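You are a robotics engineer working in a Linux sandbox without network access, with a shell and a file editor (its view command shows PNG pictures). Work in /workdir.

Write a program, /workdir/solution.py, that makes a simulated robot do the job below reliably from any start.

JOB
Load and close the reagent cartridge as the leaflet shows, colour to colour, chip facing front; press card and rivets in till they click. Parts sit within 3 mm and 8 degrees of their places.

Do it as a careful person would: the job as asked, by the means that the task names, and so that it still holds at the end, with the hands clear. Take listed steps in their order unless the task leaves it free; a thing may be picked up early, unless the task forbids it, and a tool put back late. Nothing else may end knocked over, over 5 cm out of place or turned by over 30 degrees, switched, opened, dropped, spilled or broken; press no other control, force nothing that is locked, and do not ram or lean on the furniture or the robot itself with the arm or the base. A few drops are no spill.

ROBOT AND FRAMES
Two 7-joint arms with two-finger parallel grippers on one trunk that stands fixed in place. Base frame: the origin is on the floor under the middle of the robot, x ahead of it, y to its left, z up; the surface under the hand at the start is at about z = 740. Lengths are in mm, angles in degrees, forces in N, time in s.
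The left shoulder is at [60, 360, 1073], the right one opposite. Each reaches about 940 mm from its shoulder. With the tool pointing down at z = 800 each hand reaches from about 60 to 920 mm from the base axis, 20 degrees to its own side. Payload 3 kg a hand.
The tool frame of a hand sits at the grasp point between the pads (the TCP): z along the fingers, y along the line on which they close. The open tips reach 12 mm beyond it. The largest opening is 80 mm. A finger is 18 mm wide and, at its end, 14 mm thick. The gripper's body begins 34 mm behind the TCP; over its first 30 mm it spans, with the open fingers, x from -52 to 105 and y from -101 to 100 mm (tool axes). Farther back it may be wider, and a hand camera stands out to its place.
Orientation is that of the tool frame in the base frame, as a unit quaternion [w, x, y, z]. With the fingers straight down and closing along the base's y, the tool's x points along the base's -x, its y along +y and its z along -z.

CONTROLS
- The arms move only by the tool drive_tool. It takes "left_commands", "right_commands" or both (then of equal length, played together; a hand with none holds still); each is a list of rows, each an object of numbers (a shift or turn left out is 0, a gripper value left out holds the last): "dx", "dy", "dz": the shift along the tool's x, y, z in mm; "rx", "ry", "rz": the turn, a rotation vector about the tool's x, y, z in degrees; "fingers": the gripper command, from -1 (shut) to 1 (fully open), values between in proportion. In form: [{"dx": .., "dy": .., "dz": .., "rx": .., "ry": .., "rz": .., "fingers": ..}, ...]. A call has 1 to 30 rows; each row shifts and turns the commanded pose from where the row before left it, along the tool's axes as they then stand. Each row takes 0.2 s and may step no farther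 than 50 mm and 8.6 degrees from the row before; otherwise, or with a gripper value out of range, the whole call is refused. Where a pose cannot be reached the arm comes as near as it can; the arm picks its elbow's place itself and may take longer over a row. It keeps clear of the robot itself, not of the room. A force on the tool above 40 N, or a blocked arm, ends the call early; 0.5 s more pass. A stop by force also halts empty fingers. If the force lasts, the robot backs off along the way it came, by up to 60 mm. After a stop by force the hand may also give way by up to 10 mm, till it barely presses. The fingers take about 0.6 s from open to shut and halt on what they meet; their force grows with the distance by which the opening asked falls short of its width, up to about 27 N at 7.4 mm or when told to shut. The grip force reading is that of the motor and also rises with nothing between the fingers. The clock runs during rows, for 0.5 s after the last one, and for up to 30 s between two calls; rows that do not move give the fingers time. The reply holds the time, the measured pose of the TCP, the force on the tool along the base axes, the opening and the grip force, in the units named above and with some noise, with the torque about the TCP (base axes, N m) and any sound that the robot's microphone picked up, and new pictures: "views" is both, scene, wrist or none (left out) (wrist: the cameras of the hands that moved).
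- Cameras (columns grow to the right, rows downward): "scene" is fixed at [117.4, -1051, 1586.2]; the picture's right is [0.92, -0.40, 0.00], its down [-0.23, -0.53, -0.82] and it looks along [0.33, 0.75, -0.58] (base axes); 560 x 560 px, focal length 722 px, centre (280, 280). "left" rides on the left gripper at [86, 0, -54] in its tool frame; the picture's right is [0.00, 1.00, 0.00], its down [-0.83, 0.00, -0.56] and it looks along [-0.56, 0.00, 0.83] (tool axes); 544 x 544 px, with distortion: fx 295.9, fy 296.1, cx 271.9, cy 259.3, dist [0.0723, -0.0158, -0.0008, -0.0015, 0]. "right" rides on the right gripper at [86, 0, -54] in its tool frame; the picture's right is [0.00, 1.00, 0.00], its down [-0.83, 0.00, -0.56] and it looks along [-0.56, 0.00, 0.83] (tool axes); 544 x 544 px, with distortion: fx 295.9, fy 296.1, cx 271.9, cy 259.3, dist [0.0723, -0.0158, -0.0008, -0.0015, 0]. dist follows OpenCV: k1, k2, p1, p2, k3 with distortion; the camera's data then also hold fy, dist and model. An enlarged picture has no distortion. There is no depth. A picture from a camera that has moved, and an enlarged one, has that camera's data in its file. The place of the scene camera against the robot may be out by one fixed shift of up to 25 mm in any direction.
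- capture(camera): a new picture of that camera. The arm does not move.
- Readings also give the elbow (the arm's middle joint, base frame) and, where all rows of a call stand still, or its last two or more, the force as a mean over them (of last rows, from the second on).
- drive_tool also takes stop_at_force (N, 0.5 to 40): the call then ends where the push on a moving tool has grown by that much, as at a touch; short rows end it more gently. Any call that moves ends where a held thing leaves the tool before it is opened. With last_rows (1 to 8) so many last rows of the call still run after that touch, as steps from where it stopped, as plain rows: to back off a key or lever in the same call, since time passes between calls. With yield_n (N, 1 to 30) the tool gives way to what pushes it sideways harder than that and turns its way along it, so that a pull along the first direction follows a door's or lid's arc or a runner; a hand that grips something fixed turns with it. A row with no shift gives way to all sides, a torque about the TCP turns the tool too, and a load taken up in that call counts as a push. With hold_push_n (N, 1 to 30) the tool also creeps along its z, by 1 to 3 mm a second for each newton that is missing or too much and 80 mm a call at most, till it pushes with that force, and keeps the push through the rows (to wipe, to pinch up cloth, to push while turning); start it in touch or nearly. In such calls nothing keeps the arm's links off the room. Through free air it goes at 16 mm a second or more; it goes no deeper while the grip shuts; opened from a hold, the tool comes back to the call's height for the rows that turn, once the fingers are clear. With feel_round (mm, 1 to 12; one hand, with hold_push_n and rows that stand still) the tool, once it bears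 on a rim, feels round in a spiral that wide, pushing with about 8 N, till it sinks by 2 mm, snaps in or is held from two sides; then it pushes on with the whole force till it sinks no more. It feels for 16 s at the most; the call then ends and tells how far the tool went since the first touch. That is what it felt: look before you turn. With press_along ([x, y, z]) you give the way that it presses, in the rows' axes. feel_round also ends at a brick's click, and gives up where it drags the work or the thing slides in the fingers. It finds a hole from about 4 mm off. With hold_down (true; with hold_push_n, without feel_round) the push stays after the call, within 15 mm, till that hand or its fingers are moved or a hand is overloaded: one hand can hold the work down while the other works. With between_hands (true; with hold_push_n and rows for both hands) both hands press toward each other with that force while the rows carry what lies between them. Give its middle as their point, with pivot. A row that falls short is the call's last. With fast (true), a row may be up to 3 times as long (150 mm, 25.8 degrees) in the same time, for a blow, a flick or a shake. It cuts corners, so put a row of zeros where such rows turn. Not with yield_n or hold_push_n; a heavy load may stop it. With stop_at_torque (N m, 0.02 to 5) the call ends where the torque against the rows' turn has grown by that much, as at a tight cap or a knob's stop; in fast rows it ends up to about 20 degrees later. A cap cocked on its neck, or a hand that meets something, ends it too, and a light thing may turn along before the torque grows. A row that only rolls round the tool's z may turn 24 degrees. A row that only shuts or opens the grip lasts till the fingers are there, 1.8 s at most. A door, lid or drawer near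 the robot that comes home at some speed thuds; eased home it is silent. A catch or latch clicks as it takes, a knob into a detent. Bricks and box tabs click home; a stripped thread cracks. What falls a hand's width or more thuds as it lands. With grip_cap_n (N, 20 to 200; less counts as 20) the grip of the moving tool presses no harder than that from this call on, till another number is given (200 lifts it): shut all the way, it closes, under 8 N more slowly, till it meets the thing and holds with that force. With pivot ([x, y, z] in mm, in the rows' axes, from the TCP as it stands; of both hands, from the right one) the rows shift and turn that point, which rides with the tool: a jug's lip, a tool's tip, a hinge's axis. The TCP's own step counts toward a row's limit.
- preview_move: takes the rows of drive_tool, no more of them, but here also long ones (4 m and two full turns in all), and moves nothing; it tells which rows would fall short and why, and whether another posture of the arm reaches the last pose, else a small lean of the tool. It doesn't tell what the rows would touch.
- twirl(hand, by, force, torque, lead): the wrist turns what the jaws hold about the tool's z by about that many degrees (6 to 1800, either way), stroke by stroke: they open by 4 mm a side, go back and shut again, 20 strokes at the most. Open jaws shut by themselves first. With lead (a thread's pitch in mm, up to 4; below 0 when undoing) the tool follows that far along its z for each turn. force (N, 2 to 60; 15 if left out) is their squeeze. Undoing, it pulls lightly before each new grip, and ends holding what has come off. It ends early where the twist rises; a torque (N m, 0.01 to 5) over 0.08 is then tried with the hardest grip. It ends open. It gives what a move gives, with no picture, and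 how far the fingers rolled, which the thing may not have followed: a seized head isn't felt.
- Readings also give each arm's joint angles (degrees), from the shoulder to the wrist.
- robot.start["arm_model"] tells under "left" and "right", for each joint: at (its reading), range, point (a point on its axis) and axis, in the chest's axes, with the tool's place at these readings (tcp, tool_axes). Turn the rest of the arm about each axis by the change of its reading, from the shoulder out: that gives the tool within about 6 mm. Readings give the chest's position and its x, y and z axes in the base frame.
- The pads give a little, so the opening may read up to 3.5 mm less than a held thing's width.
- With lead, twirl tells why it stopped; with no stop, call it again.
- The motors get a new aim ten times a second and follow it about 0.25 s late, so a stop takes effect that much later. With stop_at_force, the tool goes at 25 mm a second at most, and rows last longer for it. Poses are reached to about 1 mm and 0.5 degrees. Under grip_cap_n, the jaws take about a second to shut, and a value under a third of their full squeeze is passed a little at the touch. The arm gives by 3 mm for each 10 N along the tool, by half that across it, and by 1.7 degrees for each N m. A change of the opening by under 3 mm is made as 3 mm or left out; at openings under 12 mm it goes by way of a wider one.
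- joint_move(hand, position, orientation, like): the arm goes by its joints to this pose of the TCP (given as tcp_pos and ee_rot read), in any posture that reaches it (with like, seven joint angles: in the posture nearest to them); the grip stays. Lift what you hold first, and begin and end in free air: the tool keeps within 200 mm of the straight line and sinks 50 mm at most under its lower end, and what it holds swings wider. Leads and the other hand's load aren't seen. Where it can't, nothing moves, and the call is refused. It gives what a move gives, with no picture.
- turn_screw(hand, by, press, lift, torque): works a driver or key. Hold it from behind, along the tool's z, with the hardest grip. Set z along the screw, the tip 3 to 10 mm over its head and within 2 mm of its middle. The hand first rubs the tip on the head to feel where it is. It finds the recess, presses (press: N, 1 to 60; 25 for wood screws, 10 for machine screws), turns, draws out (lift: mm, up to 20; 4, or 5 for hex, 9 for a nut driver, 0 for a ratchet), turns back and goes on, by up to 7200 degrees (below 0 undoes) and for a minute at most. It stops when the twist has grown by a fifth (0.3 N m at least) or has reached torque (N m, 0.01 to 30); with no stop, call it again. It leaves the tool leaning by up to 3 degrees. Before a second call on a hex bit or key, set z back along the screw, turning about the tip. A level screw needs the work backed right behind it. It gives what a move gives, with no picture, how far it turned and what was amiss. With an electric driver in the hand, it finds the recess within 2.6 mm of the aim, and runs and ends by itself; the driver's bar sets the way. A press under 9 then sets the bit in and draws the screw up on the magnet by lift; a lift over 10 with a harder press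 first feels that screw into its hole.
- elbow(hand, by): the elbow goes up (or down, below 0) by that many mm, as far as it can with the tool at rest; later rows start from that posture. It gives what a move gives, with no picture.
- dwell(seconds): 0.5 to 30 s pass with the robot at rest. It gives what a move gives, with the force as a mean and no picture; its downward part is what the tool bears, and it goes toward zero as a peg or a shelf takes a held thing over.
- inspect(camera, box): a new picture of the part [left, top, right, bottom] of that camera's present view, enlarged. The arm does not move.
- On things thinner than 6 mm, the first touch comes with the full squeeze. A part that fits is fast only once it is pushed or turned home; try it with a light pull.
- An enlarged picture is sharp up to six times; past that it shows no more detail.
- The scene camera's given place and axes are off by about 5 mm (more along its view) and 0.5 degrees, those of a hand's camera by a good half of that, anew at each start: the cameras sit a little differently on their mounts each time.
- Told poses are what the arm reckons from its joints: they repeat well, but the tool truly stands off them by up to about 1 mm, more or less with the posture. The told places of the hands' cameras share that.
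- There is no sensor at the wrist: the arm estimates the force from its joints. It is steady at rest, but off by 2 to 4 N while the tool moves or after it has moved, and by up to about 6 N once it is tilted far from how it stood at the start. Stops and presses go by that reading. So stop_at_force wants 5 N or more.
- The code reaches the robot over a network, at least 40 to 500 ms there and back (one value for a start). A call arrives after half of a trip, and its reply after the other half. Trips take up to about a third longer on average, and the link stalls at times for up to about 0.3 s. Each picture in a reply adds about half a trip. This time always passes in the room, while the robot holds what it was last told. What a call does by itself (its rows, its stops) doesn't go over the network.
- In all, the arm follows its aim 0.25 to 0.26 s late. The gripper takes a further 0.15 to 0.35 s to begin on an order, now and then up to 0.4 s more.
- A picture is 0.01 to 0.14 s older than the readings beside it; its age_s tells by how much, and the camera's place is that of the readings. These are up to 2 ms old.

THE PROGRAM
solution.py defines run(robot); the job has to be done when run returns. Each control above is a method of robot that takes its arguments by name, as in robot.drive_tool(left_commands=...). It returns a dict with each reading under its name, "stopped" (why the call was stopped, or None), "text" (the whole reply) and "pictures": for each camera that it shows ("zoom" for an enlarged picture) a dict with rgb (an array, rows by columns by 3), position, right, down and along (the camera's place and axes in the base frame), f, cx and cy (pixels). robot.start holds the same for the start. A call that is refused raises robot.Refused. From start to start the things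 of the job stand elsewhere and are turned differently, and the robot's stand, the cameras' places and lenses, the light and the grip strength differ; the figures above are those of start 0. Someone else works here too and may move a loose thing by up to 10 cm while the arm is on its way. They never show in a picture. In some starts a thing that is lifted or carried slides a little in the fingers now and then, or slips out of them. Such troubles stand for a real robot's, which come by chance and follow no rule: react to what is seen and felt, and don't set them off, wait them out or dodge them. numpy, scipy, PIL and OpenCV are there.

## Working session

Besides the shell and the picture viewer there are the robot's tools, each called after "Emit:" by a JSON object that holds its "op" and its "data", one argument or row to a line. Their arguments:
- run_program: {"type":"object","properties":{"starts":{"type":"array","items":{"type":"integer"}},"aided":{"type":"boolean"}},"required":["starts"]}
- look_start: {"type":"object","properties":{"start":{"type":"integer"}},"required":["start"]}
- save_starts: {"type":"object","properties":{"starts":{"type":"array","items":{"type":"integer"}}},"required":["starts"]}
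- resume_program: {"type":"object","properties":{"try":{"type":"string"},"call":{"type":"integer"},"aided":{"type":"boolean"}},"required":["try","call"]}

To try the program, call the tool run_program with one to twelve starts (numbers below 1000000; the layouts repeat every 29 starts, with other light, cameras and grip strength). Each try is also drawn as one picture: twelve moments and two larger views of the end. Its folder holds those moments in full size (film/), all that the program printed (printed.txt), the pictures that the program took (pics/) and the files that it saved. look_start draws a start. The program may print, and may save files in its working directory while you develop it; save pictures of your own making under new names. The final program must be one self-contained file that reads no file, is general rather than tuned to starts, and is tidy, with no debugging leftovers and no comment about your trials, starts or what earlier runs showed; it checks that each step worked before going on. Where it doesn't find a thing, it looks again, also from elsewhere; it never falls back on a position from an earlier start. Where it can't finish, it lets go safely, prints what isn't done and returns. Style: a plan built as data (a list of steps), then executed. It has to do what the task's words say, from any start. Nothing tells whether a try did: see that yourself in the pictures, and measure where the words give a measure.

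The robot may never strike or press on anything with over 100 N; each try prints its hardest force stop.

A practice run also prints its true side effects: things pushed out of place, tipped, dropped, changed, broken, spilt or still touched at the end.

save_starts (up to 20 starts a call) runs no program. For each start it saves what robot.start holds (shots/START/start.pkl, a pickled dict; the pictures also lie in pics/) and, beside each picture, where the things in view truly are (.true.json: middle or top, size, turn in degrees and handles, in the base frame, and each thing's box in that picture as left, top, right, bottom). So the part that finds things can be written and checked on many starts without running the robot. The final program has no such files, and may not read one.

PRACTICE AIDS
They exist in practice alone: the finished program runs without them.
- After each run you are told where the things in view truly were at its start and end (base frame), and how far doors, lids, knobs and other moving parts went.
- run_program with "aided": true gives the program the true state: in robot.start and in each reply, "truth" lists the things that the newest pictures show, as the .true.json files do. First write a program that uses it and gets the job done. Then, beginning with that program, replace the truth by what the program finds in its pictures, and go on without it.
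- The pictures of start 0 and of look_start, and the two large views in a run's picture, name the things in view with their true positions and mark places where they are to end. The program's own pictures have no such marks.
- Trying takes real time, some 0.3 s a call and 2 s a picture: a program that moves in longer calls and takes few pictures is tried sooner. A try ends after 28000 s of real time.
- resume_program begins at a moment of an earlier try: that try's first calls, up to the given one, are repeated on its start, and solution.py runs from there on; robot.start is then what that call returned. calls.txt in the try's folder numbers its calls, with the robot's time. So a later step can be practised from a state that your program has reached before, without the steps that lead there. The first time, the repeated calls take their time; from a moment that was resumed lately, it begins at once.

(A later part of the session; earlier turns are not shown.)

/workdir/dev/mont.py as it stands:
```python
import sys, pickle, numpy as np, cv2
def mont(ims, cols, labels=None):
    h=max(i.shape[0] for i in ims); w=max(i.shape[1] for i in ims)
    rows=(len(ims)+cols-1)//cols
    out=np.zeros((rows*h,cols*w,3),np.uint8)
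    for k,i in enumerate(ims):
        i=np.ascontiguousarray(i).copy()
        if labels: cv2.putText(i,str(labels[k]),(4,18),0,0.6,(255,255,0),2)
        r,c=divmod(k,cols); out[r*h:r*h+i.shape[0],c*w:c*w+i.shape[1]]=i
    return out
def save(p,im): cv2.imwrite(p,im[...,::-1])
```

View /workdir/tmp/a.png

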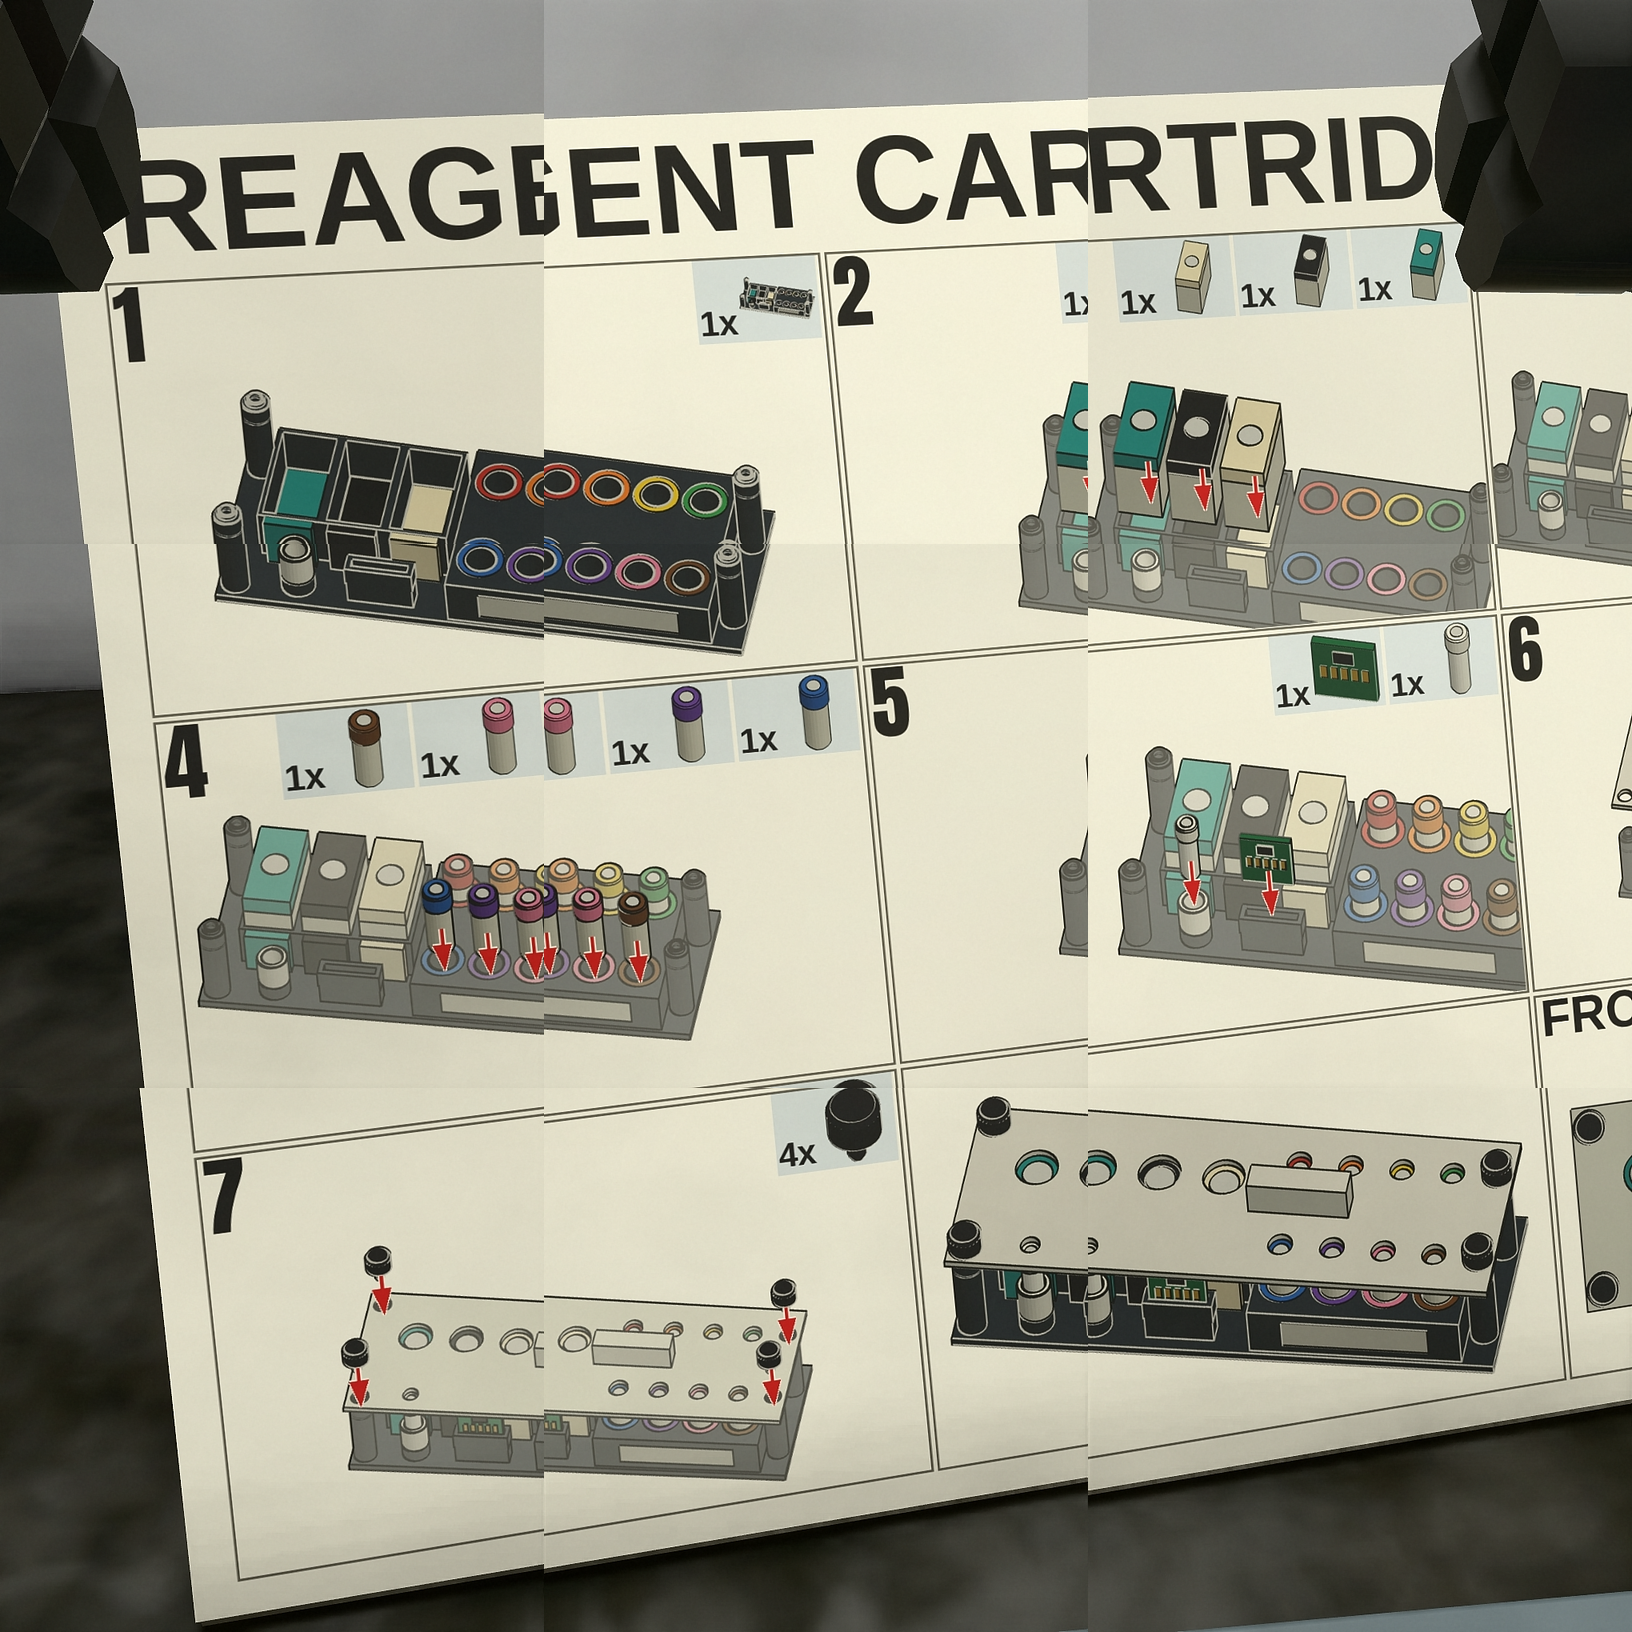

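View /workdir/tmp/b.png

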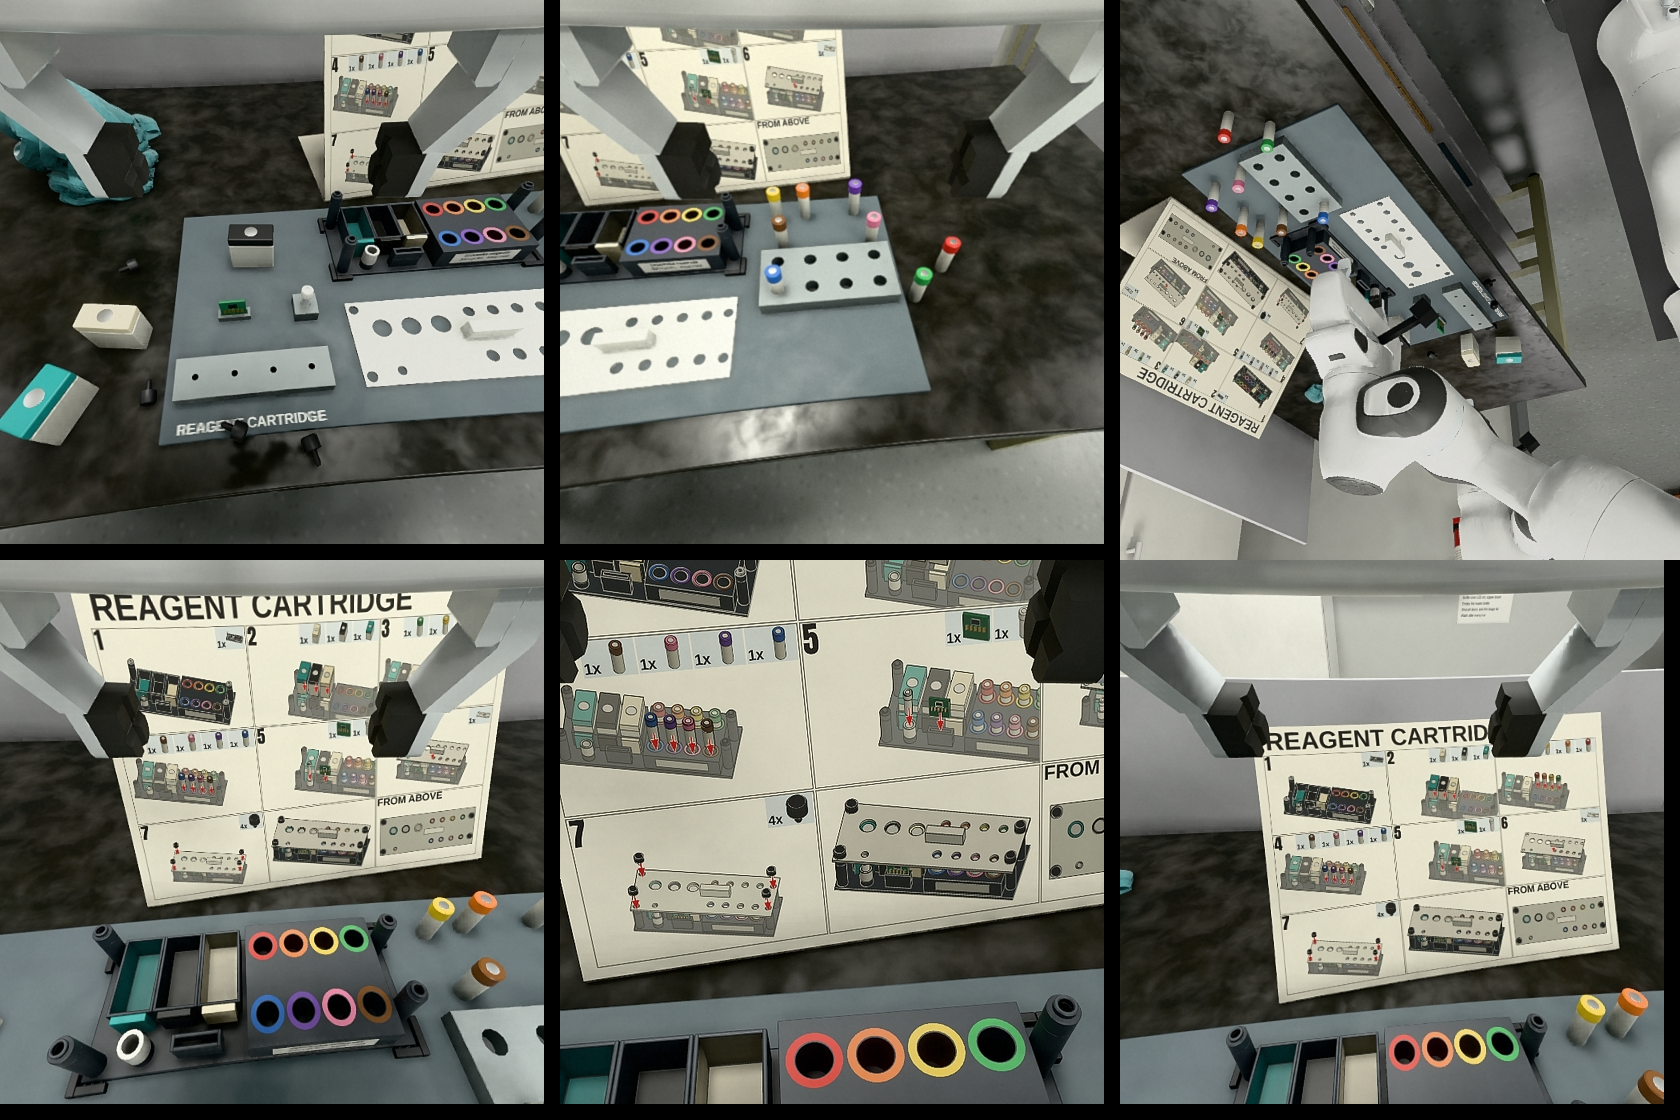

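```bash
cd /workdir; cat > dev/probe_lib.py <<'E'
import numpy as np, pickle
from scipy.spatial.transform import Rotation as Rot
def pose(r,h):
    q=r[h+'_ee_rot']; return np.array(r[h+'_tcp_pos']), Rot.from_quat([q[1],q[2],q[3],q[0]]).as_matrix()
DOWN=np.diag([-1.,1,-1])
def rot(ax,a): return Rot.from_euler(ax,a,degrees=True).as_matrix()
class P:
    def __init__(s,robot): s.robot=robot; s.r=robot.start; s.shots={}; s.f={'left':1,'right':1}
    def goto(s,h,p,R,fingers=None,views='none',v=40,still=2,**kw):
        if fingers is None: fingers=s.f[h]
        s.f[h]=fingers
        p0,R0=pose(s.r,h)
        rv=Rot.from_matrix(R0.T@R).as_rotvec(degrees=True)
        n=int(max(np.linalg.norm(np.array(p)-p0)/v,np.linalg.norm(rv)/8))+1
        rows=[];Rc=R0
        for i in range(n):
            d=Rc.T@(np.array(p)-p0)/n
            rows.append(dict(dx=d[0],dy=d[1],dz=d[2],rx=rv[0]/n,ry=rv[1]/n,rz=rv[2]/n,fingers=fingers))
            Rc=Rc@Rot.from_rotvec(rv/n,degrees=True).as_matrix()
        rows+=[dict(fingers=fingers)]*still
        while rows:
            s.r=s.robot.drive_tool(**{h+'_commands':rows[:30]},views=views,**kw); rows=rows[30:]
        p1,R1=pose(s.r,h)
        print(h,np.round(p,1),'->',p1,'ang err %.2f'%np.degrees(Rot.from_matrix(R.T@R1).magnitude()),'F',s.r[h+'_force'],'w',s.r[h+'_grip_width'],s.r[h+'_gripper_force'],s.r['stopped'],s.r[h+'_joint angles'])
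        return s.r
    def cap(s,h,name):
        r=s.robot.capture(camera=h); pic=r['pictures'][h]; s.pic=pic
        s.shots[name]=dict(pic,tcp=pose(s.r,h) if h!='scene' else None,truth=r.get('truth')); return pic
    def zoom(s,h,name,pt,half=45):
        pic=s.pic; d=np.array(pt)-pic['position']
        u=pic['cx']+pic['f']*(d@pic['right'])/(d@pic['along']); v=pic['cy']+pic['f']*(d@pic['down'])/(d@pic['along'])
        u=min(max(u,half),543-half); v=min(max(v,half),543-half)
        r=s.robot.inspect(camera=h,box=[int(u-half),int(v-half),int(u+half),int(v+half)])
        s.shots[name]=dict(r['pictures']['zoom'],tcp=pose(s.r,h) if h!='scene' else None,truth=r.get('truth'))
    def save(s): pickle.dump(s.shots,open('shots.pkl','wb'))
def campose(target,dist,elev,az):
    "tool pose whose camera looks at target from dist, elevation elev, heading az"
    R=rot('z',az)@rot('y',elev-56)@DOWN
    along=R@np.array([-0.56,0,0.83]); along/=np.linalg.norm(along)
    c=np.array(target)-dist*along
    return c-R@np.array([86,0,-54]),R
E
cp dev/probe_lib.py solution.py; cat >> solution.py <<'E'
def run(robot):
    p=P(robot)
    p.goto('right',[500,-520,1020],DOWN)
    C=np.array([690,-70,775.])
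    pts={'bl':[720,55,790],'fl':[640,50,790],'bay':[695,5,775],'card':[645,-15,775],'r1':[700,-85,780],'r2':[700,-140,780],'br':[735,-190,790],'fr':[665,-195,790]}
    for nm,(d,e,a) in {'A':(260,56,5),'B':(260,88,5),'C':(260,60,-60)}.items():
        p.goto('left',*campose(C,d,e,a)); p.cap('left',nm)
        p.zoom('left',nm+'L',C+[0,65,0],100);p.zoom('left',nm+'R',C+[0,-65,0],100)
        for k,q in pts.items(): p.zoom('left',nm+k,q,45)
    C=np.array([560,180,760.])
    pts={'tube':[586,105,772],'card':[578,189,766],'riv':[491,273,748],'rack':[510,170,760],'tank':[666,170,775],'cream':[555,316,767]}
    for nm,(d,e,a) in {'D':(230,56,5),'E':(230,88,5),'F':(230,45,-60)}.items():
        p.goto('left',*campose(C,d,e,a)); p.cap('left',nm)
        for k,q in pts.items(): p.zoom('left',nm+k,q,45)
    C=np.array([556,-79,755.])
    for nm,(d,e,a) in {'G':(230,56,5),'H':(230,88,5)}.items():
        p.goto('left',*campose(C,d,e,a)); p.cap('left',nm)
        p.zoom('left',nm+'L',C+[0,65,0],110);p.zoom('left',nm+'R',C+[0,-65,0],110)
    p.goto('left',[500,200,1000],DOWN)
    C=np.array([660,-330,760.])
    pts={'blue':[619,-256,777],'green':[622,-427,767],'brown':[701,-254,775],'rack':[640,-330,765]}
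    for nm,(d,e,a) in {'I':(230,56,5),'J':(230,88,5)}.items():
        p.goto('right',*campose(C,d,e,a)); p.cap('right',nm)
        for k,q in pts.items(): p.zoom('right',nm+k,q,55)
    p.save()
E
```

```text
(no output)
```

Emit:
{"op": "run_program", "data": {
  "starts": [0],
  "aided": true
}}

```text
start 0: the program ran to its end; ended at 62 s after 82 calls; force stops 0; side effects: none; picture: runs/004_start0/film.png
truly, at the start (base frame, mm): red reagent vial middle [669.0, -470.0, 767.0], turned 48.0 degrees; orange reagent vial middle [765.0, -281.0, 775.0], turned 89.0 degrees; yellow reagent vial middle [757.0, -241.0, 775.0], turned -107.0 degrees; green reagent vial middle [622.0, -427.0, 767.0], turned 28.0 degrees; blue reagent vial middle [619.0, -256.0, 777.0], turned -85.0 degrees; purple reagent vial middle [773.0, -355.0, 775.0], turned -177.0 degrees; pink reagent vial middle [706.0, -376.0, 775.0], turned 171.0 degrees; brown reagent vial middle [701.0, -254.0, 775.0], turned -88.0 degrees; teal buffer tank middle [475.0, 349.0, 767.0], turned 70.0 degrees; black buffer tank middle [666.0, 170.0, 775.0], turned 180.0 degrees; cream buffer tank middle [555.0, 316.0, 767.0], turned -3.0 degrees; white pooled library tube middle [586.0, 105.0, 772.0], turned -85.0 degrees; cartridge cover middle [556.0, -79.0, 760.0], turned -85.0 degrees; green chip card middle [578.0, 189.0, 766.0], turned -85.0 degrees; push rivet middle [491.0, 273.0, 748.0], turned 101.0 degrees; push rivet middle [653.0, 337.0, 749.0], turned 31.0 degrees
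truly, at the end (base frame, mm): red reagent vial middle [669.0, -470.0, 767.0], turned 48.0 degrees; orange reagent vial middle [765.0, -281.0, 775.0], turned 89.0 degrees; yellow reagent vial middle [757.0, -241.0, 775.0], turned -107.0 degrees; green reagent vial middle [622.0, -427.0, 767.0], turned 28.0 degrees; blue reagent vial middle [619.0, -256.0, 777.0], turned -85.0 degrees; purple reagent vial middle [773.0, -355.0, 775.0], turned -177.0 degrees; pink reagent vial middle [706.0, -376.0, 775.0], turned 171.0 degrees; brown reagent vial middle [701.0, -254.0, 775.0], turned -88.0 degrees; teal buffer tank middle [475.0, 349.0, 767.0], turned 70.0 degrees; black buffer tank middle [666.0, 170.0, 775.0], turned 180.0 degrees; white pooled library tube middle [586.0, 105.0, 772.0], turned -85.0 degrees; cartridge cover middle [556.0, -79.0, 760.0], turned -85.0 degrees; push rivet middle [491.0, 273.0, 748.0], turned 101.0 degrees; push rivet middle [438.0, 105.0, 748.0], turned -71.0 degrees; push rivet middle [454.0, 181.0, 757.0], turned -19.0 degrees; cartridge frame middle [697.0, -66.0, 780.0], turned -85.0 degrees
right [ 500 -520 1020] -> [ 499.9 -520.6 1019.7] ang err 0.00 F [-0.3, -0.2, -1.1] w 79.9 0.1 None [-10.3, -10.0, -9.6, 137.9, -2.1, 52.0, -18.5]
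left [630.8 -75.2 936.5] -> [631.1 -75.1 936.4] ang err 0.07 F [0.4, -0.2, 0.4] w 79.9 0.0 None [31.1, 38.1, 8.0, 83.4, -5.8, 58.9, 45.4]
left [725.1 -66.9 943.5] -> [679.3 -71.3 940.4] ang err 15.66 F [0.3, -0.7, 0.6] w 79.9 0.1 None [29.0, 67.4, 10.4, 29.3, 0.6, 96.4, 38.8]
left [666.  -28.4 940.3] -> [665.1 -27.9 940.2] ang err 0.38 F [-0.9, 0.1, -1.0] w 79.9 0.1 None [21.0, 41.5, 16.6, 77.5, -13.9, 66.8, -19.8]
left [517.5 176.3 896.7] -> [517.5 175.9 896.2] ang err 0.23 F [0.3, -0.4, -0.1] w 79.9 0.1 None [14.3, 7.4, 7.5, 138.8, -1.6, 33.7, 28.2]
left [596.1 183.2 898.5] -> [596.3 183.  898.6] ang err 0.23 F [0.4, 0.0, 1.4] w 79.9 0.1 None [8.6, 32.8, 7.3, 96.2, 6.9, 81.4, 17.6]
left [526.  238.8 886. ] -> [525.6 238.5 886.2] ang err 0.34 F [-0.3, -0.1, 0.6] w 79.9 0.0 None [-3.3, 6.0, 17.5, 145.6, 16.6, 22.0, -60.9]
left [513.5 -82.7 891.7] -> [513.4 -82.9 890.8] ang err 0.27 F [0.8, -0.1, -0.3] w 79.9 0.1 None [35.4, 27.8, 9.6, 108.3, -6.7, 44.5, 53.6]
left [592.1 -75.8 893.5] -> [592.2 -75.5 893.7] ang err 0.22 F [0.2, -0.8, -0.3] w 79.9 0.1 None [25.0, 55.8, 14.8, 59.2, 8.2, 90.7, 39.3]
left [ 500  200 1000] -> [498.4 199.7 999.7] ang err 0.26 F [0.1, -1.3, -1.0] w 79.9 0.0 None [12.0, -8.5, 8.0, 139.7, 1.6, 48.6, 19.0]
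right [ 617.5 -333.7  896.7] -> [ 617.  -333.6  896.4] ang err 0.44 F [-0.5, -2.6, -0.8] w 79.9 0.1 None [1.7, 16.1, 1.0, 125.5, -0.8, 38.5, -1.5]
right [ 696.1 -326.8  898.5] -> [ 696.7 -327.2  898.7] ang err 0.37 F [-0.5, -1.9, 1.7] w 79.9 0.1 None [2.7, 48.5, 0.9, 68.2, -1.3, 95.0, -1.5]
```

```bash
cd /workdir; cat > dev/sh.py <<'E'
import sys; sys.path.insert(0,'/workdir/dev')
from mont import *
S=pickle.load(open(sys.argv[1],'rb'))
ks=sys.argv[3:]
cols=int(sys.argv[2])
def g(im): return (255*(im/255.)**0.7).astype(np.uint8)
save('/workdir/tmp/a.png',mont([g(S[k]['rgb'][::-1,::-1]) for k in ks],cols,ks))
E
python3 dev/sh.py runs/004_start0/shots.pkl 3 AL AR A BL BR Abl Bfl Bbay Bcard; python3 -c "
import pickle
S=pickle.load(open('runs/004_start0/shots.pkl','rb'))
print([t for t in S['A']['truth'] if 'frame' in t['name']]); print([t['name'] for t in S['A']['truth']]);print([t['name'] for t in S['Etube']['truth']])"
```

```text
[]
['red reagent vial', 'orange reagent vial', 'yellow reagent vial', 'green reagent vial', 'blue reagent vial', 'purple reagent vial', 'pink reagent vial', 'brown reagent vial', 'teal buffer tank', 'black buffer tank', 'cream buffer tank', 'white pooled library tube', 'cartridge cover', 'green chip card', 'push rivet', 'push rivet']
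['red reagent vial', 'orange reagent vial', 'yellow reagent vial', 'green reagent vial', 'blue reagent vial', 'purple reagent vial', 'pink reagent vial', 'brown reagent vial', 'teal buffer tank', 'black buffer tank', 'cream buffer tank', 'white pooled library tube', 'cartridge cover', 'green chip card', 'push rivet', 'push rivet']
```

View /workdir/tmp/a.png

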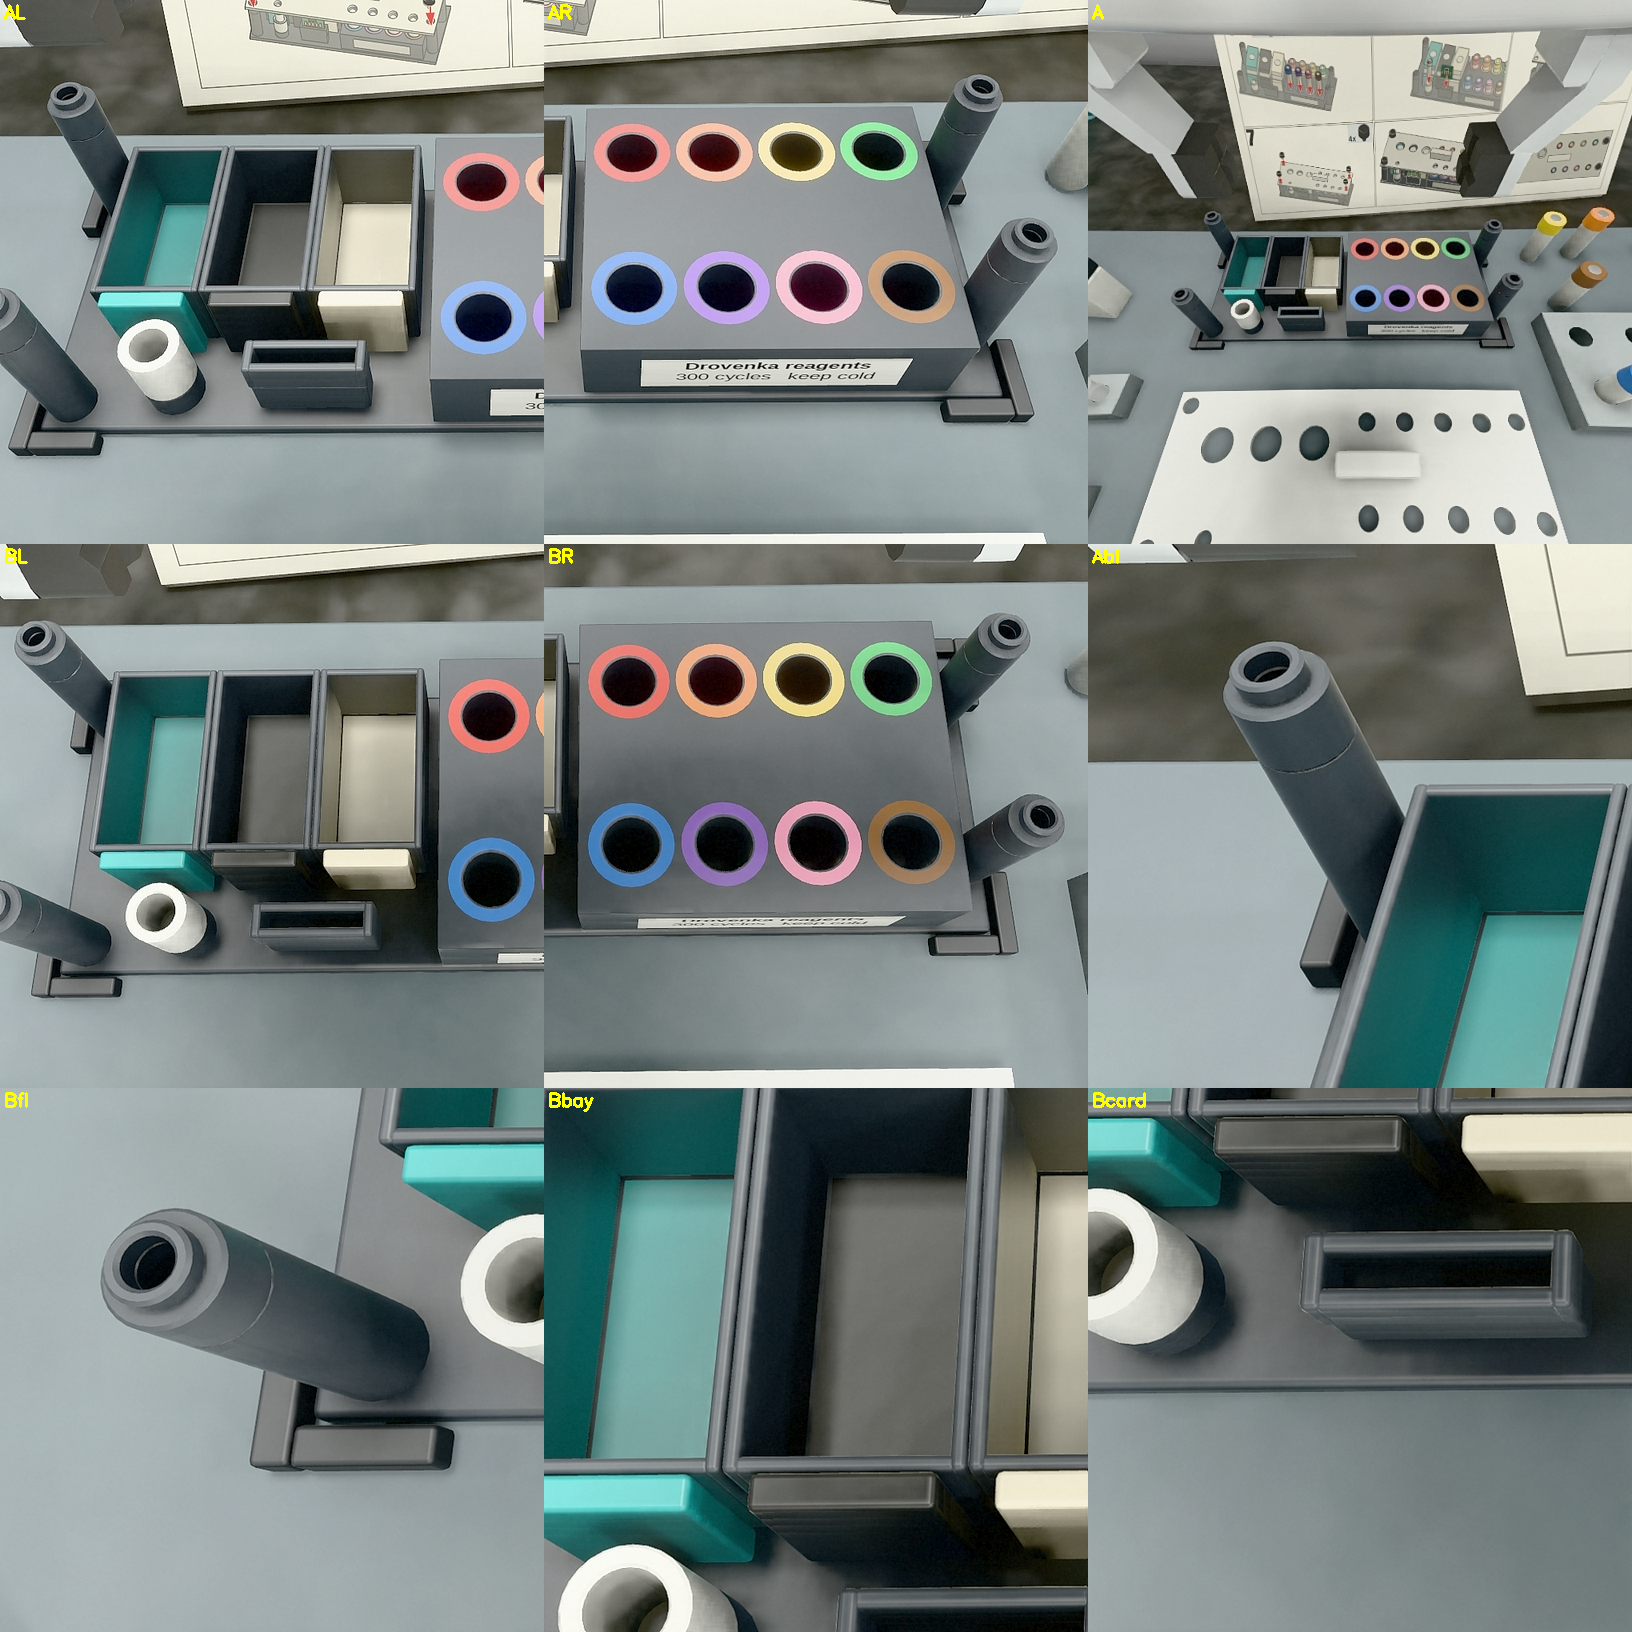

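```bash
cd /workdir; python3 dev/sh.py runs/004_start0/shots.pkl 4 Dtube Dcard Driv Dtank Etube Ecard Eriv Erack Ftube Fcard Friv Ftank; cp tmp/a.png tmp/b.png;  python3 dev/sh.py runs/004_start0/shots.pkl 3 HL HR H Iblue Igreen Irack Jblue Jgreen Jrack; python3 -c "
import pickle
S=pickle.load(open('runs/004_start0/shots.pkl','rb'))
for k in S:
  print(k,len(S[k]['truth'] or []),end=';')
print([t for k in S for t in S[k]['truth'] if 'frame' in t['name']][:1])"
```

```text
A 16;AL 16;AR 16;Abl 16;Afl 16;Abay 16;Acard 16;Ar1 16;Ar2 16;Abr 16;Afr 16;B 16;BL 16;BR 16;Bbl 16;Bfl 16;Bbay 16;Bcard 16;Br1 16;Br2 16;Bbr 16;Bfr 16;C 16;CL 16;CR 16;Cbl 16;Cfl 16;Cbay 16;Ccard 16;Cr1 16;Cr2 16;Cbr 16;Cfr 16;D 16;Dtube 16;Dcard 16;Driv 16;Drack 16;Dtank 16;Dcream 16;E 16;Etube 16;Ecard 16;Eriv 16;Erack 16;Etank 16;Ecream 16;F 16;Ftube 16;Fcard 16;Friv 16;Frack 16;Ftank 16;Fcream 16;G 16;GL 16;GR 16;H 16;HL 16;HR 16;I 16;Iblue 16;Igreen 16;Ibrown 16;Irack 16;J 16;Jblue 16;Jgreen 16;Jbrown 16;Jrack 16;[]
```

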